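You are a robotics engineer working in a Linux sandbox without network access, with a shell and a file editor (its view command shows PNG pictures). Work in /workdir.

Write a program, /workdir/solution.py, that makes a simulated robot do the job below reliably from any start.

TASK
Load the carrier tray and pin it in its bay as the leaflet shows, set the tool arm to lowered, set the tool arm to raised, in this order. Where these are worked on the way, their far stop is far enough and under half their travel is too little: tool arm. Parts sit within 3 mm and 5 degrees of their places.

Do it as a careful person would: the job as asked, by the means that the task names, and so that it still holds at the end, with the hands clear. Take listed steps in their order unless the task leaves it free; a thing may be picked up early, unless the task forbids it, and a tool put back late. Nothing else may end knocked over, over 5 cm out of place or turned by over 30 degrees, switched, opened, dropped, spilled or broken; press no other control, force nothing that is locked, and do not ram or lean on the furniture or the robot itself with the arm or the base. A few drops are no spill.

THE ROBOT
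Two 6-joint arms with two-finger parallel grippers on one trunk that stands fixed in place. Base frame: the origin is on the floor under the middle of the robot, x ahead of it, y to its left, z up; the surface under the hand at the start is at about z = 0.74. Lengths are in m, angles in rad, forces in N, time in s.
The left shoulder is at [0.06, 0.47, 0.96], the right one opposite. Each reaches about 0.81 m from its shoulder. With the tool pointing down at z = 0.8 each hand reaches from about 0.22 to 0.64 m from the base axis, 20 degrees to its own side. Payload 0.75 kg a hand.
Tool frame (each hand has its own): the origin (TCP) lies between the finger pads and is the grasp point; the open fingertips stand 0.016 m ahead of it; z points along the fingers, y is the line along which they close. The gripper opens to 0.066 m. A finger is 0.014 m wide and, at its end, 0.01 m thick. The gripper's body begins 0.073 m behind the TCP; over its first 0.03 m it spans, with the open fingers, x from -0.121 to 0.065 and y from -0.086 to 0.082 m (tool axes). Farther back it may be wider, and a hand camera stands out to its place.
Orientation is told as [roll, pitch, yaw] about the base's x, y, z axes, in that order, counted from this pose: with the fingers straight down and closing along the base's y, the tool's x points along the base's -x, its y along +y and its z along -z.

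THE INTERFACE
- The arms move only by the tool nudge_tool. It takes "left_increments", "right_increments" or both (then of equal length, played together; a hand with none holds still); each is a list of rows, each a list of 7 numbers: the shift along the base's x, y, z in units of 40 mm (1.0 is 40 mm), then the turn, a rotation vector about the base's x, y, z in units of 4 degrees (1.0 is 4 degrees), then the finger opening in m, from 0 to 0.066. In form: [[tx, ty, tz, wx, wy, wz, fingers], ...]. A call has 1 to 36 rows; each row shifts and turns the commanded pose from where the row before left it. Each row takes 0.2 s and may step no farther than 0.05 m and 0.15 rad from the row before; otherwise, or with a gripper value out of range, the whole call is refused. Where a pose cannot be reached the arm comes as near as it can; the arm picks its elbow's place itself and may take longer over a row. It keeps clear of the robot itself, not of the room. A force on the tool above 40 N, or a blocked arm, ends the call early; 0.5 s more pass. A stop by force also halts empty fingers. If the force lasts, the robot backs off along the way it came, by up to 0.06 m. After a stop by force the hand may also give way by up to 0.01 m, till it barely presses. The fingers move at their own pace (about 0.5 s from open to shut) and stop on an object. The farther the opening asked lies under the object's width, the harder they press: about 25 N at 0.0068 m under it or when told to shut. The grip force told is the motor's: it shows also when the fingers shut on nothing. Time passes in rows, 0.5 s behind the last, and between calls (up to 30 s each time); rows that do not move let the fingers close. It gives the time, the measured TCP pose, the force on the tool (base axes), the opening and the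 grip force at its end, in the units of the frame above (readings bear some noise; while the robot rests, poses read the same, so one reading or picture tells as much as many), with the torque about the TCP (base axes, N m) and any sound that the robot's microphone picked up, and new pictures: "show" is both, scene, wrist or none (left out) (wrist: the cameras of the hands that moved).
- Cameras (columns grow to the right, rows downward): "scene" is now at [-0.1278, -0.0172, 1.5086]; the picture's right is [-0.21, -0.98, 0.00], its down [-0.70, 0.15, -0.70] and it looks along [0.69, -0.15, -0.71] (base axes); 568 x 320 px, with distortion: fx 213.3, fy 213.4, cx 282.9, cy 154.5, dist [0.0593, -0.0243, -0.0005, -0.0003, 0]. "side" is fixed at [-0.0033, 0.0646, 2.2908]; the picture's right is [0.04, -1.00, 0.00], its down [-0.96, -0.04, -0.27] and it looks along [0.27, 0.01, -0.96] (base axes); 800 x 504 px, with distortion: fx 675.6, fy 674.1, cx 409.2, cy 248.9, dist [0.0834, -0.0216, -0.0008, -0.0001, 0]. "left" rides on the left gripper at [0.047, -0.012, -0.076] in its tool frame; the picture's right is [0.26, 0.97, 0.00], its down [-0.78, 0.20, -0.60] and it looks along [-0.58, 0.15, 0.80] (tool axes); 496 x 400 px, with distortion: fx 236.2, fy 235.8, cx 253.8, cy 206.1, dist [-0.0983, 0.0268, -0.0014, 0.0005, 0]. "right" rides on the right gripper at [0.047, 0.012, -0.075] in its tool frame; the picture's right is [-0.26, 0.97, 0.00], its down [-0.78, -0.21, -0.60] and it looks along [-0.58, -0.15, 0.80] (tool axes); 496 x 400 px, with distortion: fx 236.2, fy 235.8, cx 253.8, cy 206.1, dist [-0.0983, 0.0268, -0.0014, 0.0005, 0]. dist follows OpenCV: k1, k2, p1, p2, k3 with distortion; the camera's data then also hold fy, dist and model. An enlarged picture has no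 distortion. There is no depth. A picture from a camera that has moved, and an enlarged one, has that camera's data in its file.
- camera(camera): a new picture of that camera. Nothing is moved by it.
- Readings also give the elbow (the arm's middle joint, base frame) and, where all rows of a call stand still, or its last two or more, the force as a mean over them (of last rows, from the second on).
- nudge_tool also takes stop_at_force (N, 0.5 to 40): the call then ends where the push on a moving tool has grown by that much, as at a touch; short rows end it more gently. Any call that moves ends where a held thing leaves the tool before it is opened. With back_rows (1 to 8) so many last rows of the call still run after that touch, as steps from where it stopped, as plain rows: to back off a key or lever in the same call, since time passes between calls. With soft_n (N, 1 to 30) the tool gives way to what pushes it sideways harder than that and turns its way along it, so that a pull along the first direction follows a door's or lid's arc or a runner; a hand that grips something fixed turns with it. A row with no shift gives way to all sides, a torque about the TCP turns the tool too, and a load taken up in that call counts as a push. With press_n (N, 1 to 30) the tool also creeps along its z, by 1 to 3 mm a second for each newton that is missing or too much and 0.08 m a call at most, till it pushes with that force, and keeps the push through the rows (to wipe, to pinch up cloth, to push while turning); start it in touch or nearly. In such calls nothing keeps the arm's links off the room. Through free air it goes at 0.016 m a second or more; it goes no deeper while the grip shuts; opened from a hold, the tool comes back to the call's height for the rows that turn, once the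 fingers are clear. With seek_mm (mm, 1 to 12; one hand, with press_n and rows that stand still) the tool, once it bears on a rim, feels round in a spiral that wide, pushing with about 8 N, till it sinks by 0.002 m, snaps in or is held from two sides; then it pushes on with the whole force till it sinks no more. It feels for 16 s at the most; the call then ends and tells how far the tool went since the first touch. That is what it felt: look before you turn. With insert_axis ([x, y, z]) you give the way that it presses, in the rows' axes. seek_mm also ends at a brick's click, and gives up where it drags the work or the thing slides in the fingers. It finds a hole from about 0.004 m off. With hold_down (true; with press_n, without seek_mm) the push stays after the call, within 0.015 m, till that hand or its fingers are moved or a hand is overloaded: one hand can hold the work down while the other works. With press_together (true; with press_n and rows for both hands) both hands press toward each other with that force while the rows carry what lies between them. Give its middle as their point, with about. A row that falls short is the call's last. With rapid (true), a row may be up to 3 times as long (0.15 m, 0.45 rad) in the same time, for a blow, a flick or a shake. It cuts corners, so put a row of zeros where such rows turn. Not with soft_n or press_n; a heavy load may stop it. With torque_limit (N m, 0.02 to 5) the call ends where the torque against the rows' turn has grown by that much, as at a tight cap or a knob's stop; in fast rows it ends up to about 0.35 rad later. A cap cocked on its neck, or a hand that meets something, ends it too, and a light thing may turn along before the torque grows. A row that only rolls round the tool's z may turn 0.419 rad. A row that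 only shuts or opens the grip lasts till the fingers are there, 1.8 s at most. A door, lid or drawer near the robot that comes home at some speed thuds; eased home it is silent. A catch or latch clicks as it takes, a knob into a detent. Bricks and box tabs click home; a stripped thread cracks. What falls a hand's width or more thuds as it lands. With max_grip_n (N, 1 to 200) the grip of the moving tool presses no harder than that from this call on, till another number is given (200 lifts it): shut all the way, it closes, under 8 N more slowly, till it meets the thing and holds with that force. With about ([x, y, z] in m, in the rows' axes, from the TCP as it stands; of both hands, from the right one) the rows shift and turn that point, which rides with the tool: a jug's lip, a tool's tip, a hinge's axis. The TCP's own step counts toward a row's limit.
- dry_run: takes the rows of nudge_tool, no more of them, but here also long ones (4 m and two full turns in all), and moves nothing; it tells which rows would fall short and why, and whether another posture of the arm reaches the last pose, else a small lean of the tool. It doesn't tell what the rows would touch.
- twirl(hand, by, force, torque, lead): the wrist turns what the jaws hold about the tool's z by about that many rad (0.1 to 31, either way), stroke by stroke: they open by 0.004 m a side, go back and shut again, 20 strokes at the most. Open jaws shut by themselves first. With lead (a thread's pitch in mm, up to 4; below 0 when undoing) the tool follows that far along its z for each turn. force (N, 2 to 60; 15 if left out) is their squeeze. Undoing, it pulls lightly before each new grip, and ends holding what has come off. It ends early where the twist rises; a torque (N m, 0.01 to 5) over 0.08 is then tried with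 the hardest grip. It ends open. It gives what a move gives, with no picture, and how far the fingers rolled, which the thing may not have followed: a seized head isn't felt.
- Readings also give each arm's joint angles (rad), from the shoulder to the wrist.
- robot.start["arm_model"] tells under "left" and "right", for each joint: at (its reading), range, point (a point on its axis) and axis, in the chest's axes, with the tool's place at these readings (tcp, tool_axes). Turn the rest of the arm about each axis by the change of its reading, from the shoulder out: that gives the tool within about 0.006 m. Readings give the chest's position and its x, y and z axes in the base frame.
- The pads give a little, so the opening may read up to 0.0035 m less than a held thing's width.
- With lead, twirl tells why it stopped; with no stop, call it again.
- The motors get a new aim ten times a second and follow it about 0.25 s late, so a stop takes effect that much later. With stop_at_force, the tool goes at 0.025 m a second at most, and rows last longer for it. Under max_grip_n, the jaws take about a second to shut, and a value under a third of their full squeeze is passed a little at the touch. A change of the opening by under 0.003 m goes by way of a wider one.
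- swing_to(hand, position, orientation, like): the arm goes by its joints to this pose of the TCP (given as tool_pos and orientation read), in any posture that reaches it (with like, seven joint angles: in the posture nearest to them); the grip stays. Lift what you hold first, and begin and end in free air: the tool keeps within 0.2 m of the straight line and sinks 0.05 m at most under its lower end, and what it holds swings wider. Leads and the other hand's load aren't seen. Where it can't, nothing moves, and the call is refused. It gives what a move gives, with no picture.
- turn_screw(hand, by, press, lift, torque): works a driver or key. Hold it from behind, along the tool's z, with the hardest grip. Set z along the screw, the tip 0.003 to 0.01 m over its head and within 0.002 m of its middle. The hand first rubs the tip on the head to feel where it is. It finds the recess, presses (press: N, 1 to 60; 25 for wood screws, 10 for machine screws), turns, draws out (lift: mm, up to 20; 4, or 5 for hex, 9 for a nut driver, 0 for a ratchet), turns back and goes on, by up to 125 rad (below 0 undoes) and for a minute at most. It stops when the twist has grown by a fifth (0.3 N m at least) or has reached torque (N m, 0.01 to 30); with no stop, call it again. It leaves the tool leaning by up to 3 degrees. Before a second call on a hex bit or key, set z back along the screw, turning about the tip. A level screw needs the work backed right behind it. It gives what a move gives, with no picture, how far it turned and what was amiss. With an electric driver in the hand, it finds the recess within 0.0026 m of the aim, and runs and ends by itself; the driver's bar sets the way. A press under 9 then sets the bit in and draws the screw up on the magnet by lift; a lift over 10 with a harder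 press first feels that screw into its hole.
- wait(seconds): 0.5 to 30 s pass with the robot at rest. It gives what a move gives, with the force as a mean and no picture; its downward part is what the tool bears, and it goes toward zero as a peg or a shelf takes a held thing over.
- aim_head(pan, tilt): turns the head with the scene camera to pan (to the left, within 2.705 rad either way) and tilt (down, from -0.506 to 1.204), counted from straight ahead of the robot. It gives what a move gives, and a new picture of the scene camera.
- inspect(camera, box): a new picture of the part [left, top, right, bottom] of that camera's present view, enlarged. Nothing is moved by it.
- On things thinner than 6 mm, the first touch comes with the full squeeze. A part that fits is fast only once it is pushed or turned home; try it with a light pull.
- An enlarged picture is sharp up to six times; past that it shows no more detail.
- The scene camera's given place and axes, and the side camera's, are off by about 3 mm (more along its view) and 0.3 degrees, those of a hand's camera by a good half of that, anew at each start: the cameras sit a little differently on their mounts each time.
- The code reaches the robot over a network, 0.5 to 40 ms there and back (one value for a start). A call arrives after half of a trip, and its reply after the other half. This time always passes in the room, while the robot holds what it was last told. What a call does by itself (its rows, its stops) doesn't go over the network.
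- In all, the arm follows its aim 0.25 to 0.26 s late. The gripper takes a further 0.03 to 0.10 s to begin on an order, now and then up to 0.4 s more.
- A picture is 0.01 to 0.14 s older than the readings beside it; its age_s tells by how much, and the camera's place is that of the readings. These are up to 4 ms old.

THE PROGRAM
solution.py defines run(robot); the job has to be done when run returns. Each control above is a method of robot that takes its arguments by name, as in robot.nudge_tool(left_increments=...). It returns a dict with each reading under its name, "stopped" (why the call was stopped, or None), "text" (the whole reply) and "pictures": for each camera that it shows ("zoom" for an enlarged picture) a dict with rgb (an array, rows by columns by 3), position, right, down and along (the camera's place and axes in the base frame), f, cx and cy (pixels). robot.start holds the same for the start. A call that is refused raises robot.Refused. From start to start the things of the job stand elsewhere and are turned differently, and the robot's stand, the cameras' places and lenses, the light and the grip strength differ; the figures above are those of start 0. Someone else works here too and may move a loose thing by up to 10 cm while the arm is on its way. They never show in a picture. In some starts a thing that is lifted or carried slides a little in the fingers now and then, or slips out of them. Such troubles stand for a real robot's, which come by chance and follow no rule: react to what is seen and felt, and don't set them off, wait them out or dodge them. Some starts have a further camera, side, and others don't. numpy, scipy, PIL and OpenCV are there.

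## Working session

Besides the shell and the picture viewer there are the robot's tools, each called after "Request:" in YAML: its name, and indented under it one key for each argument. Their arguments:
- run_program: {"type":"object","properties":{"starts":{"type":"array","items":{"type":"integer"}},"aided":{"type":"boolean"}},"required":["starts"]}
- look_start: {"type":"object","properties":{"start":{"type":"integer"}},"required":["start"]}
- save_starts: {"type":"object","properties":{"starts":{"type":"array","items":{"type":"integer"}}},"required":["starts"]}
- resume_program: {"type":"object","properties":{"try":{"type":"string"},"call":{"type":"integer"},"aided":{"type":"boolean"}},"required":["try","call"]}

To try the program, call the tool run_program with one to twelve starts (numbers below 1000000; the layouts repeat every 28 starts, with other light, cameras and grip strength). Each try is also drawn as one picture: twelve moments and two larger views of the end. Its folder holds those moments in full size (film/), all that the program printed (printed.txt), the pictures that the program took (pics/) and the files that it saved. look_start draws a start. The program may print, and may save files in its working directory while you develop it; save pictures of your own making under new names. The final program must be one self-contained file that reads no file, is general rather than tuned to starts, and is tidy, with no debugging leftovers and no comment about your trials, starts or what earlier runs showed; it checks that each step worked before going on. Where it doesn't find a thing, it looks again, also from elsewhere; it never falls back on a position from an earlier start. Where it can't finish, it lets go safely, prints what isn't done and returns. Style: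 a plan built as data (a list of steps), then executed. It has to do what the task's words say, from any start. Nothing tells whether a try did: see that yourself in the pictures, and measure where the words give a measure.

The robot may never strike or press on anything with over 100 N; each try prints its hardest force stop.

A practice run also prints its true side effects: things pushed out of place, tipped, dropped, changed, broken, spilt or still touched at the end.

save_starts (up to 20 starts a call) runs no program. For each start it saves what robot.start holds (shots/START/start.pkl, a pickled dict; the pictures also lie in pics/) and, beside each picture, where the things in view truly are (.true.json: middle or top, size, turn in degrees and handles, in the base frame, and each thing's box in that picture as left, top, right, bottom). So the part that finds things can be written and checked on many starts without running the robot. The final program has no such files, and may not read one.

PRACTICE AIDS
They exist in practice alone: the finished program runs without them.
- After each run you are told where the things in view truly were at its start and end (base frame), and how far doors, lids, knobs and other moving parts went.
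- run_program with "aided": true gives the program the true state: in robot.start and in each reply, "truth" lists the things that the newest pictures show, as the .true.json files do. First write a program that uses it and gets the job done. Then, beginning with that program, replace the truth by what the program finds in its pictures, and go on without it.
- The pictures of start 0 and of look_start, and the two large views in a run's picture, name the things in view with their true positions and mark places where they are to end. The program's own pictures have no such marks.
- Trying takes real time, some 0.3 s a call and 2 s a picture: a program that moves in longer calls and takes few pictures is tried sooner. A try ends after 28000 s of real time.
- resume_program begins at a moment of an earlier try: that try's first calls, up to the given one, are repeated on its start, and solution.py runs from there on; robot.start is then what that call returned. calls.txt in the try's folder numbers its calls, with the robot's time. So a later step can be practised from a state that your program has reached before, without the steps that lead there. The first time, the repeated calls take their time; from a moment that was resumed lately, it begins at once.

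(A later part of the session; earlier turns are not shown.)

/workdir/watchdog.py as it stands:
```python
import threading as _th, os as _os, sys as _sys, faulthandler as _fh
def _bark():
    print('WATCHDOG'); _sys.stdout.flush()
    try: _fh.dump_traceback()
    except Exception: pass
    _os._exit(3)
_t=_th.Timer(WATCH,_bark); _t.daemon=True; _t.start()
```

```bash
cd /workdir; grep -n -E "STEP|TROUBLE|hop|STOPPED|SOUND" runs/015_start0/dev.txt | cut -c1-190 | sed -n '14,50p'
```

```text
119:[131 373s] STEP survey the bench 37
122:[142 429s] STEP load coil 1 6
123:[142 429s]   hop blue coil left final 0.2 from [432.1 348.8 753.9|0.4 -0.9 54.0] to [433.7 348.7 752.0|0.0 0.0 53.7] lean 0 w 0.0065 gc 0.17
157:[167 474s] STEP load coil 2 8
158:[167 476s]   hop black coil left final 0.2 from [364.6 -12.1 748.2|-0.4 -0.4 81.9] to [470.2 320.8 751.9|0.5 -0.0 53.8] lean 0 w 0.0065 gc 0.17
208:[204 550s] STEP load coil 3 8
209:[204 551s]   hop red coil left final 0.9 from [233.6 -65.3 740.4|-0.2 0.3 -57.3] to [360.5 248.1 751.6|-0.7 -0.2 54.8] lean 15 w 0.0065 gc 0.33
242:[230 598s] STEP load coil 4 8
243:[230 602s]   hop blue coil left relay 4.8 from [452.0 -11.5 748.4|-0.2 -0.3 -119.4] to [260.5 240.9 740.0|0.0 0.0 60.0] lean 30 w 0.0065 gc 1.17
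258:[246 634s] STEP load coil 4 7
259:[246 635s]   hop blue coil left final 0.2 from [257.2 239.6 737.6|-0.1 -0.6 59.6] to [395.8 221.7 752.0|0.6 -0.1 54.6] lean 0 w 0.0065 gc 0.17
293:[271 681s] STEP load coil 5 8
294:[271 687s]   hop black coil right relay 9.3 from [472.4 -72.1 749.4|-0.4 -0.0 -143.5] to [300.9 1.0 750.0|0.0 0.0 -60.0] lean 55 w 0.017 gc 3.17
296:[275 698s] TROUBLE the black coil isn't where it was
297:[275 698s] STEP survey the bench 36
300:[287 761s] STEP load coil 5 7
301:[287 765s]   hop black coil right relay 9.3 from [472.6 -72.2 749.0|-0.5 0.0 -143.5] to [300.9 1.0 750.0|0.0 0.0 -60.0] lean 55 w 0.017 gc 3.17
303:[290 773s] TROUBLE the black coil isn't where it was
304:[290 773s] STEP survey the bench 35
307:[302 834s] STEP load coil 5 6
308:[302 839s]   hop black coil right relay 9.3 from [472.4 -72.2 749.3|-0.6 0.0 -143.5] to [300.9 1.0 750.0|0.0 0.0 -60.0] lean 55 w 0.017 gc 3.17
310:[305 850s] TROUBLE the black coil isn't where it was
311:[305 850s] STEP survey the bench 34
314:[317 917s] STEP load coil 5 5
315:[317 922s]   hop red coil right relay 5.5 from [353.9 -423.8 740.0|0.0 0.4 -103.6] to [301.0 -39.0 750.0|0.0 0.0 90.0] lean 0 w 0.0065 gc 0.17
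333:[336 960s] STEP load coil 5 4
334:[336 962s]   hop red coil left final 2.0 from [299.9 -40.1 749.2|0.3 0.5 90.1] to [430.4 271.1 752.0|0.0 0.0 54.7] lean 0 w 0.0065 gc 0.17
361:[358 1012s] STEP load coil 6 8
362:[358 1017s]   hop black coil right relay 9.3 from [472.4 -72.1 749.4|-0.5 0.0 -143.6] to [300.9 1.0 750.0|0.0 0.0 -60.0] lean 55 w 0.017 gc 3.17
364:[362 1026s] TROUBLE the black coil isn't where it was
365:[362 1026s] STEP survey the bench 33
368:[374 1075s] STEP load coil 6 7
369:[374 1079s]   hop black coil right relay 9.3 from [472.5 -72.2 749.2|-0.5 0.1 -143.5] to [300.9 1.0 750.0|0.0 0.0 -60.0] lean 55 w 0.017 gc 3.17
371:[377 1086s] TROUBLE the black coil isn't where it was
372:[377 1086s] STEP survey the bench 32
375:[389 1140s] STEP load coil 6 6
376:[389 1146s]   hop black coil right relay 9.3 from [472.4 -72.2 749.2|-0.5 0.0 -143.5] to [300.9 1.0 750.0|0.0 0.0 -60.0] lean 55 w 0.017 gc 3.17
```

```bash
cd /workdir; ls; wc -l src/*.py; cat mk.sh dev.sh
```

```text
__pycache__
bun.py
coilfit.pkl
dev.sh
devwrap.py
dv.py
e1.py
e2.py
e3.py
e4.py
e5.py
ed.py
exp_common.py
hooks.py
kin.py
layouts.pkl
ld.py
lib.py
m1.txt
m2.txt
mk.sh
mklay.py
mock.py
mont.py
o1.txt
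o2.txt
o3.txt
ov.py
pics
rect.py
runs
sh.py
shapefit.py
shots
sight_014_start0.pkl
sight_014_start1.pkl
solution.py
src
start0
t1.py
t10.py
t11.py
t12.py
t13.py
t14.py
t15.py
t16.py
t17.py
t18.py
t19.py
t2.py
t20.py
t21.py
t22.py
t23.py
t24.py
t25.py
t26.py
t27.py
t28.py
t29.py
t3.py
t30.py
t31.py
t32.py
t4.py
t5.py
t6.py
t7.py
t8.py
t9.py
trayviews.pkl
watchdog.py
   89 src/a_head.py
  197 src/b_shapes.py
  185 src/c_vision.py
  207 src/d_arm.py
  285 src/e_room.py
  298 src/f_know.py
  584 src/g_job.py
 1845 total
#!/bin/bash
# builds lib.py from src
cat src/*.py > lib.py
#!/bin/bash
# dev.sh WATCH_SECONDS [STOP_AT]
./mk.sh
(echo "WATCH=$1; STOP_AT='$2'"; cat watchdog.py lib.py; python3 -c "print('_HOOKS='+repr(open('hooks.py').read()))"; cat devwrap.py) > solution.py
python3 -m py_compile solution.py && echo built
```

```bash
cd /workdir; cat src/a_head.py src/b_shapes.py
```

```text
"""Loads the carrier tray, pins it in its bay and works the tool arm down and up."""
import copy
import itertools
from dataclasses import dataclass, replace
from functools import partial
from typing import Callable

import cv2
import numpy as np
from scipy.optimize import least_squares
from scipy.spatial import ConvexHull
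from scipy.spatial.transform import Rotation

MM = 0.001
DEG = np.pi / 180
EX, EY, EZ = np.eye(3)


class Trouble(Exception):
    """A step didn't work; the message says what was seen or felt."""


# ---------------------------------------------------------------- rigid motions

def turn(vectors):
    return Rotation.from_rotvec(np.reshape(vectors, (-1, 3))).as_matrix().reshape(np.shape(vectors) + (3,))


def turn_of(matrix):
    return Rotation.from_matrix(matrix[:3, :3]).as_rotvec()


def pose(position=(0, 0, 0), rotation=np.eye(3)):
    out = np.zeros(np.broadcast_shapes(np.shape(position)[:-1], np.shape(rotation)[:-2]) + (4, 4))
    out[..., :3, :3], out[..., :3, 3], out[..., 3, 3] = rotation, position, 1
    return out


def shift(x=0.0, y=0.0, z=0.0):
    return pose((x, y, z))


def spin(axis, angles):
    return pose(rotation=turn(np.multiply.outer(angles, axis)))


def motion(vector):
    return pose(vector[:3], turn(vector[3:]))


def inverse(frame):
    return pose(-frame[:3, :3].T @ frame[:3, 3], frame[:3, :3].T)


def carry(frame, points):
    return np.asarray(points) @ frame[:3, :3].T + frame[:3, 3]


def unit(vectors):
    return vectors / (np.linalg.norm(vectors, axis=-1, keepdims=True) + 1e-12)


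def heading(frame):
    return np.arctan2(frame[1, 0], frame[0, 0])


def lean(frame):
    return np.arccos(np.clip(frame[2, 2], -1, 1))


def apart(a, b, point=(0, 0, 0)):
    """How far a point of a thing moves between two of its poses, and the angle between them."""
    return np.linalg.norm(carry(a, point) - carry(b, point)), np.linalg.norm(turn_of(inverse(a) @ b))


def between(a, b, share):
    return pose(a[:3, 3] + share * (b[:3, 3] - a[:3, 3]), turn(share * turn_of(b @ inverse(a))) @ a[:3, :3])


def corners(low, high):
    return np.array(list(itertools.product(*zip(low, high))), float)


def grid(xs, ys, step, z=0.0):
    return np.array(list(itertools.product(np.arange(*xs, step), np.arange(*ys, step), [z])))


def levelled(frame, z):
    return shift(*frame[:2, 3], z) @ spin(EZ, heading(frame))


# ---------------------------------------------------------------- shapes of the things

DARK, RED, BLUE, CREAM, BRIGHT, ANY = range(6)      # how the inside of an outline differs from its outside
NONE = np.zeros(3)
DIRECTIONS = np.vstack([np.eye(3), -np.eye(3), unit(corners((-1, -1, -1), (1, 1, 1)))])


class Solid:
    """A convex body that hides what lies behind it."""

    def __init__(self, points, planes=None):
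        self.points = np.asarray(points, float)
        self.planes = np.unique(ConvexHull(self.points).equations.round(6), axis=0) if planes is None else planes

    def at(self, frame):
        normals = self.planes[:, :3] @ frame[:3, :3].T
        return Solid(carry(frame, self.points), np.c_[normals, self.planes[:, 3] - normals @ frame[:3, 3]])


def hidden(solids, points, eye):
    """Which of the points an eye can't see for the solids."""
    if not solids:
        return np.zeros(len(points), bool)
    planes = np.vstack([solid.planes for solid in solids])
    firsts = np.cumsum([0] + [len(solid.planes) for solid in solids[:-1]])
    start, end = points @ planes[:, :3].T + planes[:, 3], planes[:, :3] @ eye + planes[:, 3]
    share = start / np.where(start == end, 1e-12, start - end)
    enter = np.maximum.reduceat(np.where(start > end, share, 0), firsts, 1)
    leave = np.minimum.reduceat(np.where(start <= end, share, 1), firsts, 1)
    return (np.maximum(enter, 0) < np.minimum(leave, 1)).any(1)


class Shape:
    """Points along the edges by which a thing is seen. It is built in mm and gives its outline in m."""

    def __init__(self, middle, spacing):
        self.middle, self.spacing = np.array(middle) * MM, spacing
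        self.table, self.solids = np.zeros((0, 18)), []

    def edge(self, a, b, kind, out=NONE, faces=(NONE, NONE), shown=0, radius=0.0):
        """An edge that is seen where just so many of its two faces are shown to the eye."""
        a, b = np.array(a, float), np.array(b, float)
        count = max(1, round(np.linalg.norm(b - a) / self.spacing))
        rows = [np.r_[(a + share * (b - a)) * MM, unit(b - a), out, faces[0], faces[1], shown, radius * MM, kind]
                for share in (np.arange(count) + 0.5) / count]
        self.table = np.vstack([self.table] + rows)

    def rim(self, path, kind, face=EZ):
        """A line on a face, with the inside on the left of the path."""
        for a, b in zip(np.array(path, float), np.array(path[1:], float)):
            self.edge(a, b, kind, unit(np.cross(b - a, face)), (face, NONE), 1)

    def tube(self, path, radius, kind):
        for (a, b), side in itertools.product(zip(path, path[1:]), (1, -1)):
            self.edge(a, b, kind, radius=side * radius)

    def ball(self, centre, radius, kind):
        for way in DIRECTIONS[[2, 6, 8, 10, 12]]:
            self.tube([centre - 0.1 * way, centre + 0.1 * way], radius, kind)

    def prism(self, loop, low, high, kind, crease=None, upright=True, inset=0.3):
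        """A body between two heights, over a convex anticlockwise loop."""
        loop = np.array(loop, float)
        ring = [np.c_[loop, np.full(len(loop), z)] for z in (low, high)]
        sides = unit(np.cross(np.roll(ring[0], -1, 0) - ring[0], EZ))
        for k, side in enumerate(sides):
            after = (k + 1) % len(loop)
            self.edge(ring[0][k], ring[0][after], kind, unit(side - EZ), (side, -EZ), 1)
            self.edge(ring[1][k], ring[1][after], kind, unit(side + EZ), (side, EZ), 1)
            if crease is not None:
                self.edge(ring[1][k], ring[1][after], crease, unit(side - EZ), (side, EZ), 2)
            if upright:
                self.edge(ring[0][k], ring[1][k], kind, unit(side + sides[k - 1]), (side, sides[k - 1]), 1)
        body = np.vstack(ring)
        self.hide(body - inset * np.sign(body - body.mean(0)))

    def hide(self, points):
        self.solids.append(Solid(np.asarray(points) * MM))

    def outline(self, eye):
        """The edge points that an eye sees, with each one's direction, outward direction and kind."""
        points, along, out, first, second = self.table[:, :15].reshape(-1, 5, 3).transpose(1, 0, 2)
        shown, radius, kind = self.table[:, 15:].T
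        sight = unit(eye - points)
        across = np.cross(along, sight)
        keep = ((first * sight).sum(1) > 0).astype(int) + ((second * sight).sum(1) > 0) == shown
        keep &= np.linalg.norm(across, axis=1) > 0.2
        across = unit(across) * radius[:, None]
        points, out = points + across, out + unit(across)
        keep[keep] = ~hidden(self.solids, points[keep], eye)
        return points[keep], along[keep], out[keep], kind[keep].astype(int)


def oblong(x0, x1, y0, y1):
    return [(x0, y0), (x1, y0), (x1, y1), (x0, y1)]


def circle(radius, x=0.0, y=0.0, count=20):
    return [(x + radius * np.cos(a), y + radius * np.sin(a)) for a in np.arange(count) * 2 * np.pi / count]


def closed(loop, z):
    return [(x, y, z) for x, y in list(loop) + [loop[0]]]


def coil_shape(colour, spacing, bar=(23, 3.95, 11.7), post=(19.6, 1.2, 41.1), bead=(30.4, 2.55), ring=(52.7, 5.7, 3.25, 5.5)):
    """A coil stands on its bar, which lies along x, with the ring over the +x end."""
    shape, fine = Shape((8, 0, 30), spacing), spacing < 3
    shape.prism(oblong(-bar[0], bar[0], -bar[1], bar[1]), 0, bar[2], DARK, ANY if fine else None)
    for x in (-post[0], 0, post[0]):
        shape.tube([(x, 0, bar[2] + 3), (x, 0, 26)], post[1], ANY)
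    for x in (-post[0], 0):
        shape.tube([(x, 0, 35), (x, 0, post[2])], post[1], ANY)
        if fine:
            shape.ball((x, 0, bead[0]), bead[1], ANY)
            shape.rim(closed(circle(post[1], x, count=6), post[2]), ANY)
    height, bend, wire, straight = ring
    arc = [(bend * np.cos(a), bend * np.sin(a) + straight) for a in np.linspace(0, np.pi, 9)]
    loop = arc + [(-y, -z) for y, z in arc]
    path = np.array([(post[0], y, height + z) for y, z in loop + loop[:1]])
    shape.tube(path, wire, colour)
    for a, b in ((0, 3), (3, 5), (5, 8), (8, 9), (9, 12), (12, 14), (14, 17), (17, 18)):
        shape.hide((path[[a, b], None] + (wire - 0.5) * DIRECTIONS).reshape(-1, 3))
    return shape


def pin_shape(spacing, shaft=(3.7, 17.2), head=(9.8, 38.6, 7.7, 41.0)):
    """The pin stands on its tip."""
    shape = Shape((0, 0, 26), spacing)
    shape.tube([(0, 0, 1.5), (0, 0, shaft[1] - 1)], shaft[0], ANY)
    shape.tube([(0, 0, shaft[1] + 2), (0, 0, head[1] - 1)], head[0], RED)
    shape.prism(circle(head[0]), shaft[1] + 0.6, head[1], RED, upright=False)
    shape.prism(circle(head[2], count=14), head[1] - 3, head[3], RED, upright=False)
    shape.prism(circle(shaft[0] - 0.3, count=8), 0.4, shaft[1] + 3, ANY, upright=False)
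    shape.hide([(x, y, z) for r, z in ((head[0] - 0.3, head[1]), (head[2] - 0.3, head[3] - 0.2)) for x, y in circle(r)])
    return shape


POCKETS = [(x, y) for y in (22.1, -22.1) for x in (-60.9, 0, 60.9)]     # far row first, from the left


def tray_shape(spacing):
    """The tray's origin is under the middle of its body; the tongue points along -y."""
    shape = Shape((0, -20, 15), spacing)
    shape.prism(oblong(-98, 98, -46.2, 46.2), 1, 24, CREAM, BRIGHT, inset=1.5)
    shape.prism(oblong(-18.3, 18.3, -159.7, -44), 1, 9.9, CREAM, BRIGHT, upright=False)
    shape.prism(oblong(-8, 8, -110.5, -82.7), 9.9, 34.7, DARK)
    shape.rim(closed(circle(4.2, 0, -141.2, 10), 9.9), DARK)
    for x, y in POCKETS:
        shape.rim(closed(oblong(x - 24, x + 24, y - 4.55, y + 4.55), 22.85), DARK)
    return shape


def bay_shape(spacing, plate=(119.0, -248.0, 62.0, 10.0), guide=(99.5, 113.0, 47.0, -50.0, -80.0, 106.5, 23.0), hole=(142.0, 4.6)):
    """The bay's origin is on the bench under the middle of the tray's body when home; its axes are the tray's."""
    shape = Shape((0, -90, 10), spacing)
    shape.prism(oblong(-plate[0], plate[0], plate[1], plate[2]), 0, plate[3], ANY, BRIGHT, upright=False)
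    shape.rim(closed(circle(hole[1], 0, -hole[0], 10), plate[3]), DARK)
    inner, outer, back, bend, front, flare, top = guide
    loop = [(flare, front), (outer, front), (outer, back + 10), (inner, back + 10), (inner, bend)]
    shape.prism(loop, plate[3], top, DARK)
    shape.prism([(-x, y) for x, y in loop[::-1]], plate[3], top, DARK)
    shape.prism(oblong(-inner - 2, inner + 2, back, back + 10), plate[3], top, DARK)
    return shape


def head_shape(spacing, plate=(-72.0, 102.0, 36.0, 191.0, 202.5), handle=(169.5, 28.6, 198.0, 6.8)):
    """The tool arm's head with its handle, in the bay's axes, when raised."""
    shape = Shape((60, 0, 198), spacing)
    shape.prism(oblong(plate[0], plate[1], -plate[2], plate[2]), plate[3], plate[4], ANY)
    reach, half, z, radius = handle
    shape.tube([(reach, 8 - half, z), (reach, half - 8, z)], radius, DARK)
    for y in (-half, half):
        shape.tube([(plate[1] + 4, y, z), (reach - 8, y, z)], radius, DARK)
    return shape


def leaflet_shape(spacing, card=(210.0, 306.0), body=(-185.6, 54.6, 107.2, 228.0), tongue=(-88.8, -46.5, 15.6), knob=(-77.8, -57.5, 56.8, 89.5)):
    """The printed face of the leaflet, from the middle of its lower edge."""
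    shape = Shape((-40, 150, 0), spacing)
    shape.rim(closed(oblong(-card[0], card[0], 0, card[1]), 0), ANY)
    shape.rim(closed(oblong(*body), 0), CREAM)
    shape.rim(closed(oblong(*tongue, body[2]), 0)[:3], CREAM)
    shape.rim(closed(oblong(*tongue, body[2]), 0)[3:], CREAM)
    shape.rim(closed(oblong(*knob), 0), DARK)
    return shape


def rack_shape(spacing, body=(70.0, 67.8, 20.0), slot=(24.1, 4.4), pitch=(36.0, 48.0)):
    """The empty rack beside the bay, from under its middle."""
    shape = Shape((0, 0, 20), spacing)
    shape.prism(oblong(-body[0], body[0], -body[1], body[1]), 0, body[2], ANY, BRIGHT)
    for x, y in itertools.product((-pitch[0], pitch[0]), (-pitch[1], 0, pitch[1])):
        shape.rim(closed(oblong(x - slot[0], x + slot[0], y - slot[1], y + slot[1]), body[2]), DARK)
    return shape
```

```bash
cd /workdir; cat src/c_vision.py
```

```text
# ---------------------------------------------------------------- finding shapes in pictures

@dataclass
class Match:
    frame: np.ndarray       # the thing's pose
    score: float            # the share of its visible outline that lies on edges of the picture
    seen: float             # the share of its outline that is in view
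    doubt: np.ndarray       # the covariance of the pose's shift and turn


def frame_of(picture):
    """The camera's pose as it is told with a picture."""
    axes = np.array([picture["right"], picture["down"], picture["along"]]).T
    return pose(picture["position"], Rotation.from_matrix(axes).as_matrix())


class View:
    """A picture with its camera's pose, and the solids that may stand in the way."""

    def __init__(self, picture, frame, solids=()):
        self.frame = frame
        self.focal = np.array([picture["f"], picture.get("fy", picture["f"])])
        self.centre = np.array([picture["cx"], picture["cy"]])
        self.bend = np.array(picture.get("dist", [0, 0]))[:2]
        self.rgb, self.solids = picture["rgb"], list(solids)
        self.size = np.array(self.rgb.shape[1::-1])
        red, green, blue = cv2.GaussianBlur(self.rgb.astype(np.float32), (0, 0), 0.7).transpose(2, 0, 1)
        total = red + green + blue + 45
        light = 0.55 * total ** 0.3
        self.layers = np.dstack([-light, 1.8 * (red - green) / total, 3.0 * (blue - green) / total,
                                 3.0 * (red - blue) / total, light, light])

    def among(self, solids):
        view = copy.copy(self)
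        view.solids = self.solids + solids
        return view

    def box_round(self, points, least):
        """The part of the picture, at least so wide, that holds these points."""
        pixels = self.project(points)
        half = self.size / 2 * np.clip((np.ptp(pixels, axis=0) / self.size).max(), least / self.size[0], 1)
        centre = ((pixels.min(0) + pixels.max(0)) / 2).clip(half, self.size - half)
        return np.r_[centre - half, centre + half].round().astype(int).tolist()

    def project(self, points):
        local = carry(inverse(self.frame), points)
        flat = local[..., :2] / np.maximum(local[..., 2:], 1e-3)
        square = np.minimum((flat ** 2).sum(-1, keepdims=True), 3.0)
        return self.centre + self.focal * flat * (1 + self.bend[0] * square + self.bend[1] * square ** 2)

    def rays(self, pixels):
        flat = target = (np.asarray(pixels, float) - self.centre) / self.focal
        for _ in range(5):
            square = (flat ** 2).sum(-1, keepdims=True)
            flat = target / (1 + self.bend[0] * square + self.bend[1] * square ** 2)
        return unit(np.concatenate([flat, np.ones_like(flat[..., :1])], -1) @ self.frame[:3, :3].T)

    def on_level(self, pixels, z):
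        rays = self.rays(pixels)
        return self.frame[:3, 3] + rays * (z - self.frame[2, 3]) / np.minimum(rays[..., 2:], -0.05)

    def holds(self, pixels, margin=2):
        return ((pixels >= margin) & (pixels < self.size - 1 - margin)).all(-1)

    def outline(self, shape, frame, clip=True):
        """A shape's visible outline: points in the room, pixels, outward normals in the picture, kinds."""
        eye = self.frame[:3, 3]
        points, along, out, kinds = shape.outline(carry(inverse(frame), eye))
        points, along, out = carry(frame, points), along @ frame[:3, :3].T, out @ frame[:3, :3].T
        pixels = self.project(points)
        normals = unit(self.project(points + along * 1e-4) - pixels)[:, ::-1] * (1, -1)
        normals *= np.sign((normals * (self.project(points + out * 1e-4) - pixels)).sum(1, keepdims=True))
        keep = self.holds(pixels) if clip else np.ones(len(points), bool)
        if clip and keep.any():
            keep[keep] = ~hidden(self.solids, points[keep], eye)
        return points[keep], pixels[keep], normals[keep], kinds[keep]

    def edges_near(self, pixels, normals, kinds, reach):
        """The offset of the best edge along each normal, and its strength from 0 to 1."""
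        steps = np.arange(-reach - 1, reach + 1.01, 0.5)
        spots = (pixels[:, None] + normals[:, None] * steps[:, None]).astype(np.float32)
        profile = np.zeros(spots.shape[:2], np.float32)
        for kind in np.unique(kinds):
            rows = kinds == kind
            profile[rows] = cv2.remap(np.ascontiguousarray(self.layers[..., kind]), spots[rows], None,
                                      cv2.INTER_LINEAR, borderMode=cv2.BORDER_REPLICATE)
        fall = profile[:, :-2] - profile[:, 2:]
        fall = np.where((kinds == ANY)[:, None], np.abs(fall), fall)
        before, here, after = fall[:, :-2], fall[:, 1:-1], fall[:, 2:]
        steps = steps[2:-2]
        merit = np.where((here >= before) & (here > after), np.maximum(here, 0), 0) * np.exp(-0.5 * (steps / reach) ** 2)
        best, rows = merit.argmax(1), np.arange(len(pixels))
        before, here, after = before[rows, best], here[rows, best], after[rows, best]
        offsets = steps[best] + 0.25 * np.clip((after - before) / np.maximum(2 * here - before - after, 1e-6), -1, 1)
        here = np.where(merit[rows, best] > 0, here, 0)
        return offsets, here ** 2 / (here ** 2 + 0.025 ** 2)

    def sample(self, image, points):
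        pixels = np.rint(self.project(points)).astype(int).clip(0, self.size - 1)
        return image[pixels[..., 1], pixels[..., 0]]

    def stands_out(self, kind, width):
        """How much each pixel has more of this kind than what lies around it."""
        return cv2.morphologyEx(np.ascontiguousarray(self.layers[..., kind]), cv2.MORPH_TOPHAT, np.ones((width, width)))

    def slopes(self, blur):
        """The direction in which each layer rises, as complex numbers no longer than 1."""
        soft = cv2.GaussianBlur(self.layers, (0, 0), blur)
        slope = (np.gradient(soft, axis=1) + 1j * np.gradient(soft, axis=0)).astype(np.complex64)
        slope[[0, -1]] = slope[:, [0, -1]] = 0
        return slope / np.sqrt(np.abs(slope) ** 2 + (0.025 / blur) ** 2)

    def search(self, shape, attitudes, spots, blur, count=1, spacing=0.01):
        """Tries the shape in every attitude at every spot, and gives the best poses that lie apart."""
        if not len(spots):
            return []
        slopes, middle = self.slopes(blur), spots.mean(0)
        outlines = [self.outline(shape, pose(middle) @ attitude, clip=False) for attitude in attitudes]
        points, _, normals, kinds = (np.concatenate(part) for part in zip(*outlines))
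        inward = (-normals[:, 0] + 1j * normals[:, 1]).astype(np.complex64)
        sizes = np.array([len(outline[0]) for outline in outlines])
        pixels = self.project(spots)
        cells = np.unique(pixels // (0.04 * self.focal), axis=0, return_inverse=True)[1].ravel()
        merits = np.zeros((len(spots), len(attitudes)), np.float32)
        for cell in range(cells.max() + 1):
            rows = np.flatnonzero(cells == cell)
            centre = spots[rows].mean(0)
            drawn = np.rint(self.project(points - middle + centre)).astype(np.int32)
            moved = np.rint(pixels[rows] - self.project(centre)).astype(np.int32)[:, None]
            across, down = ((drawn[:, k] + moved[..., k]).clip(0, self.size[k] - 1) for k in (0, 1))
            fall = (slopes.take((down * self.size[0] + across) * slopes.shape[2] + kinds) * inward).real
            merits[rows] = np.add.reduceat(np.where(kinds == ANY, np.abs(fall) - 0.2, fall), sizes.cumsum() - sizes, 1) / sizes
        found, axes = [], np.array(attitudes)[:, :3, :3]
        while len(found) < count and merits.max() > 0.2:
            row, column = np.unravel_index(merits.argmax(), merits.shape)
            found.append(pose(spots[row]) @ attitudes[column])
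            alike = (axes * axes[column]).sum((1, 2)) > 1 + 2 * np.cos(20 * DEG)
            merits[np.ix_(np.linalg.norm(spots - spots[row], axis=1) < spacing, alike)] = 0
        return found

    def fit(self, shape, frame, slack, reaches=(6, 4, 3, 2, 2), prior=None, axes=None):
        """Moves a shape onto the picture's edges. slack: how far it may be off the prior (m, rad), along the axes."""
        prior = frame if prior is None else prior
        axes = np.eye(3) if axes is None else axes
        stiffness = np.kron(np.eye(2), axes.T) / np.array(slack)[:, None]
        grain = max(1.0, self.focal[0] / 900)
        for reach in reaches:
            points, pixels, normals, kinds = self.outline(shape, frame)
            if len(points) < 8:
                return Match(frame, 0.0, 0.0, np.eye(6))
            offsets, strength = self.edges_near(pixels, normals, kinds, round(reach * grain))
            middle = carry(frame, shape.middle)
            pull = np.stack([((self.project(points + axis * 1e-5) - pixels) * normals).sum(1) / 1e-5 for axis in np.eye(3)], 1)
            rates = np.c_[pull, np.cross(points - middle, pull)]
            away = stiffness @ np.r_[middle - carry(prior, shape.middle), turn_of(frame @ inverse(prior))]
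            step = np.zeros(6)
            for spread in np.array([0.8, 0.5, 0.35, 0.3]) * reach * grain:
                weights = strength / (1 + ((offsets - rates @ step) / spread) ** 2) ** 2
                doubt = np.linalg.inv((rates.T * weights) @ rates + stiffness.T @ stiffness)
                step = doubt @ ((rates.T * weights) @ offsets - stiffness.T @ away)
            frame = pose(middle + step[:3], turn(step[3:])) @ pose(-middle) @ frame
        misses = (offsets - rates @ step) / grain
        whole = len(self.outline(shape, frame, clip=False)[0])
        return Match(frame, float(np.mean(strength * np.exp(-0.5 * misses ** 2))), len(points) / whole, doubt)

    def settle(self, shape, frames, slack, axes):
        """Fits a shape from these poses, and then from poses round the best, lest it stay on a neighbouring edge."""
        def best_of(starts, *rivals):
            matches = [*rivals, *(self.fit(shape, start, slack, (3, 2, 2, 2), axes=axes) for start in starts)]
            return max(matches, key=lambda match: match.score)

        best = best_of(frames[:1])
        if best.score < 0.6:
            best = best_of(frames[1:], best)
        for size in (4, 2, 1, 1) if best.score < 0.6 else (1.5, 1):
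            if best.score < 0.75:
                middle, side = carry(best.frame, shape.middle), axes[:, 1]
                sight = unit(middle - self.frame[:3, 3])
                ways = np.zeros((4, 6))
                ways[:3, :3], ways[3, 3:] = MM * np.array([0.5 * np.cross(sight, side), sight, 0.4 * side]), 2 * DEG * side
                mixes = np.vstack([np.eye(4), -np.eye(4), corners((-1, -1, 0, -1), (1, 1, 0, 1))[[0, 1, 4, 5, 8, 9, 12, 13]]])
                best = best_of([pose(middle) @ motion(size * mix @ ways) @ pose(-middle) @ best.frame for mix in mixes], best)
        return best
```

```bash
cd /workdir; cat src/d_arm.py
```

```text
# ---------------------------------------------------------------- the arms

SHOULDER = np.array([0.06, 0.47, 0.96])
UPPER_ARM, CROOK, FOREARM, HAND = 0.30594, 0.1962, 0.3, 0.1997
LOWEST = np.array([-2.0, -1.5, 0.55, -2.97, 0.25, -2.97])       # joint ranges, short of stops and singular postures
HIGHEST = np.array([2.0, 1.15, 3.0, 2.97, 2.12, 2.97])
LEVERS = np.array([0.6, 0.6, 0.4, 0.25, 0.25, 0.13])            # how far each joint moves the hand, m per rad
POINTING_DOWN = np.diag([-1.0, 1.0, -1.0])
WIDE = 0.066
JOINT_SLOP = 0.0007


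def links(side, joints):
    """The forearm's frame at the wrist and the tool's frame, for any number of postures. side is 1 on the left."""
    waist, shoulder, elbow, twist, pitch, roll = np.moveaxis(joints, -1, 0)
    base = pose(SHOULDER * (1, side, 1)) @ spin(EZ, -side * waist)
    wrist = base @ spin(EY, shoulder + CROOK) @ shift(z=UPPER_ARM) @ spin(EY, elbow - CROOK) @ shift(z=FOREARM)
    return wrist, wrist @ spin(EZ, -side * twist) @ spin(EY, pitch) @ spin(EZ, -side * roll) @ shift(z=HAND)


def postures(side, tools):
    """The joint angles for tool frames, with the elbow up; NaN where the wrist is out of reach."""
    x, y, z = np.moveaxis(tools[..., :3, 3] - HAND * tools[..., :3, 2] - SHOULDER * (1, side, 1), -1, 0)
    out, waist = np.hypot(x, y), np.arctan2(y, x)
    cosine = (UPPER_ARM ** 2 + out ** 2 + z ** 2 - FOREARM ** 2) / (2 * UPPER_ARM * np.hypot(out, z))
    upper = np.arctan2(out, z) - np.arccos(cosine.clip(-1, 1))
    fore = np.arctan2(out - UPPER_ARM * np.sin(upper), z - UPPER_ARM * np.cos(upper)) % (2 * np.pi)
    rest = spin(EY, -fore) @ spin(EZ, -waist) @ tools
    joints = np.stack([-side * waist, upper - CROOK, fore - upper + CROOK,
                       -side * np.arctan2(rest[..., 1, 2], rest[..., 0, 2]), np.arccos(rest[..., 2, 2].clip(-1, 1)),
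                       -side * np.arctan2(rest[..., 2, 1], -rest[..., 2, 0])], -1)
    return np.where(cosine[..., None] < 1, joints, np.nan)


def hand_balls(side):
    """Balls (x, y, z, radius) that cover the shut hand, in the tool's frame, and how far each moves with the opening."""
    finger = [(2, 11, 5), (3, 2, 5.5), (5.5, -8, 6.5), (9, -20, 8), (12.5, -35, 11), (17, -55, 14)]
    fingers = [(a * x, b * radius, z, radius) for x, z, radius in finger for a in (1, -1) for b in (1, -1)]
    body = [(x, y, -87, 22) for x in (-14, 14) for y in (-68, -41, -14, 14, 41, 68)]
    body += [(50, -12 * side, -84, 22), (-5, 0, -118, 40), (-50, 0, -112, 26), (-92, 0, -116, 42), (0, 0, -160, 42), (0, 0, -200, 42)]
    return np.array(fingers + body) * MM, np.r_[np.sign(np.array(fingers)[:, 1]) / 2, np.zeros(len(body))]


FOREARM_BALLS = np.array([(0, 0, -back, 45) for back in (55, 110, 165, 220, 280)]) * MM


class Arm:
    """One arm. Its frames are true ones: they allow for the errors of its readings as far as these are known."""

    def __init__(self, robot, name):
        self.robot, self.name, self.side = robot, name, 1 if name == "left" else -1
        self.errors = np.zeros(15)          # of the joint readings, of the shoulder's place and of the camera's mount
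        self.margin = 0.04                  # how far the hand may be from where it is reckoned to be
        self.sag, self.drag = np.zeros(6), np.zeros(6)      # learnt additions to the way each joint trails its aim
        self.aim, self.opening = None, WIDE
        self.load = self.grasp = self.hold = None       # the thing in the fingers, how it was taken, its pose in the tool's frame
        self.read(robot.start)
        self.lens = robot.start["pictures"][name]
        self.mount = inverse(links(self.side, self.joints)[1]) @ frame_of(self.lens)
        self.parked = postures(self.side, pose((0.22, 0.62 * self.side, 1.12), POINTING_DOWN))

    def read(self, reply):
        joints = np.delete(reply[f"{self.name}_joint angles"], 2)
        places = links(self.side, joints + 1e-4 * np.vstack([np.zeros(6), np.eye(6)]))[1][:, :3, 3]
        self.joints = joints + np.linalg.pinv((places[1:] - places[0]).T / 1e-4) @ (reply[f"{self.name}_tool_pos"] - places[0])
        self.gap, self.force = reply[f"{self.name}_finger_gap"], np.array(reply[f"{self.name}_wrist_force"])

    def frames(self, joints, errors=None):
        errors = self.errors if errors is None else errors
        return [pose(errors[6:9]) @ frame for frame in links(self.side, joints + errors[:6])]

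    def camera(self, joints, errors):
        return self.frames(joints, errors)[1] @ self.mount @ motion(errors[9:])

    @property
    def tool(self):
        return self.frames(self.joints)[1]

    def solve(self, tools):
        joints = postures(self.side, pose(-self.errors[6:9]) @ tools) - self.errors[:6]
        return np.where(((joints > LOWEST - 0.05) & (joints < HIGHEST + 0.05)).all(-1, keepdims=True), joints, np.nan)

    def balls(self, joints, opening, extra=()):
        """The centres and radii of the balls that cover forearm, hand and any extra ones fixed to the tool."""
        (hand, spread), extra = hand_balls(self.side), np.reshape(extra, (-1, 4))
        (wrist, tool), opened = self.frames(joints), hand[:, :3] + np.multiply.outer(opening, np.outer(spread, EY))
        centres = [local @ np.swapaxes(frame[..., :3, :3], -1, -2) + frame[..., None, :3, 3]
                   for local, frame in ((FOREARM_BALLS[:, :3], wrist), (opened, tool), (extra[:, :3], tool))]
        return np.concatenate(centres, -2), np.r_[FOREARM_BALLS[:, 3], hand[:, 3], extra[:, 3]] + self.margin

    def look(self, points=None):
        """A picture of the hand's camera, enlarged round these points if there are any."""
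        half = max(self.gap / MM / 2 - 0.5, 0)
        finger = np.array([(a * x, half + y, z) for x, thick, z in ((7, 11, 17), (30, 23, -50), (30, 23, -73))
                           for a in (1, -1) for y in (0, thick)]) * MM
        fingers = [Solid(finger * (1, side, 1)).at(self.tool) for side in (1, -1)]
        camera = self.camera(self.joints, self.errors)
        if points is None:
            return View(self.robot.camera(camera=self.name)["pictures"][self.name], camera, fingers)
        picture = self.robot.inspect(camera=self.name, box=View(self.lens, camera).box_round(points, 160))["pictures"]["zoom"]
        aside = inverse(self.camera(self.joints, np.zeros(15))) @ frame_of(picture)
        return View(picture, camera @ pose(rotation=aside[:3, :3]), fingers)

    def lag(self, joints, sense):
        """How far a joint's aim has to lie from it against weight and friction, while it moves in this sense."""
        out = np.sin(joints[1] + CROOK)
        sag = np.array([0, -0.0134 - 0.017 * out, -0.007, 0, 0.002, 0]) + self.sag
        drag = np.array([0.0025, 0.0145 + 0.009 * out, 0.01, 0.0035, 0.004, 0.004]) + self.drag
        return sag + sense * drag.clip(0.0005, 0.04)

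    def swing(self, joints):
        """Goes by the joints to a posture. After that the commanded pose is known."""
        joints = joints + self.lag(joints, 0)
        aim = links(self.side, joints)[1]
        orientation = Rotation.from_matrix(aim[:3, :3] @ POINTING_DOWN).as_euler("xyz")
        self.aim = None
        self.heed(self.robot.swing_to(hand=self.name, position=aim[:3, 3].tolist(), orientation=orientation.tolist(),
                                      like=np.insert(joints, 2, 0).tolist()))
        self.aim = aim

    def heed(self, reply):
        self.read(reply)
        if reply["stopped"]:
            self.aim = None
            raise Trouble(f"the {self.name} arm was stopped: {reply['stopped']}")

    def send(self, rows):
        for first in range(0, len(rows), 36):
            self.heed(self.robot.nudge_tool(**{f"{self.name}_increments": rows[first:first + 36]}))

    def follow(self, path, learn=1.0):
        """Runs through postures, one a row, with each joint aimed ahead by its lag, and learns from the miss."""
        if np.isnan(path).any():
            raise Trouble(f"the {self.name} arm can't reach there")
        if self.aim is None:
            self.swing(self.joints)
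        rows, trailing, aims = [], self.joints, []
        for joints in path:
            trailing = trailing.clip(joints - JOINT_SLOP, joints + JOINT_SLOP)
            sense = (joints - trailing) / JOINT_SLOP
            aims.append(joints + self.lag(joints, sense))
        aims = [self.aim, *links(self.side, np.array(aims))[1]]
        for before, after in zip(aims, aims[1:]):
            move, twist = after[:3, 3] - before[:3, 3], turn_of(after @ inverse(before))
            parts = int(max(np.linalg.norm(move) / 0.049, np.linalg.norm(twist) / 0.147)) + 1
            rows += [[*(move / 0.04 / parts).tolist(), *(twist / (4 * DEG) / parts).tolist(), self.opening]] * parts
        self.aim = None
        self.send(rows + [[0] * 6 + [self.opening]])
        self.aim = aims[-1]
        miss = learn * (path[-1] - self.joints).clip(-0.03, 0.03)
        self.sag, self.drag = self.sag + 0.35 * miss, self.drag + 0.2 * sense * miss

    def line(self, stops, pace):
        """The postures along straight lines from the tool's present pose through these, so far apart."""
        path, start = [], self.tool
        for stop in stops:
            distance, angle = apart(start, stop)
            count = int((distance + 0.1 * angle) / pace) + 1
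            path += [between(start, stop, (k + 1) / count) for k in range(count)]
            start = stop
        path = self.solve(np.array(path))
        if not np.abs(np.diff(np.vstack([self.joints, path]), axis=0)).max() < 1:
            raise Trouble(f"the {self.name} arm can't go straight there")
        return path

    def go(self, *stops, pace=0.008, learn=1.0):
        """Goes straight through tool poses."""
        self.follow(self.line(stops, pace), learn)

    def approach(self, goal, way, points, within):
        """Comes to a pose along a short way, with every joint moving steadily in one sense so that friction
        holds it back alike each time, till these points of the tool lie within so much of their places."""
        start, end = self.line([pose(-way) @ goal], 1)[-1], self.line([goal], 1)[-1]
        start = start - np.where(end > start, 0.003, -0.003)
        for _ in range(4):
            misses = carry(self.tool, points) - carry(goal, points)
            misses -= 0.6 * np.outer(misses @ unit(way), unit(way))
            if np.linalg.norm(misses, axis=1).max() > within:
                count = int(np.linalg.norm((start - self.joints) * LEVERS) / 0.006) + 2
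                self.follow(np.vstack([np.linspace(self.joints, start, count)[1:], np.linspace(start, end, 4)]), 1.4)

    def grip(self, *openings):
        self.opening = openings[-1]
        self.send([[0] * 6 + [opening] for opening in openings + openings[-1:]])


class Head:
    """The scene camera."""

    def __init__(self, robot):
        self.robot, self.errors = robot, np.zeros(6)
        self.told = self.overview = None

    def camera(self, told, errors):
        return pose(told[:3, 3] + errors[:3], turn(errors[3:]) @ told[:3, :3])

    def view(self, picture):
        self.told = frame_of(picture)
        return View(picture, self.camera(self.told, self.errors))

    def aim(self, pan):
        self.overview = self.view(self.robot.aim_head(pan=pan, tilt=0.9)["pictures"]["scene"])

    def look(self, points):
        return self.view(self.robot.inspect(camera="scene", box=self.overview.box_round(points, 96))["pictures"]["zoom"])
```

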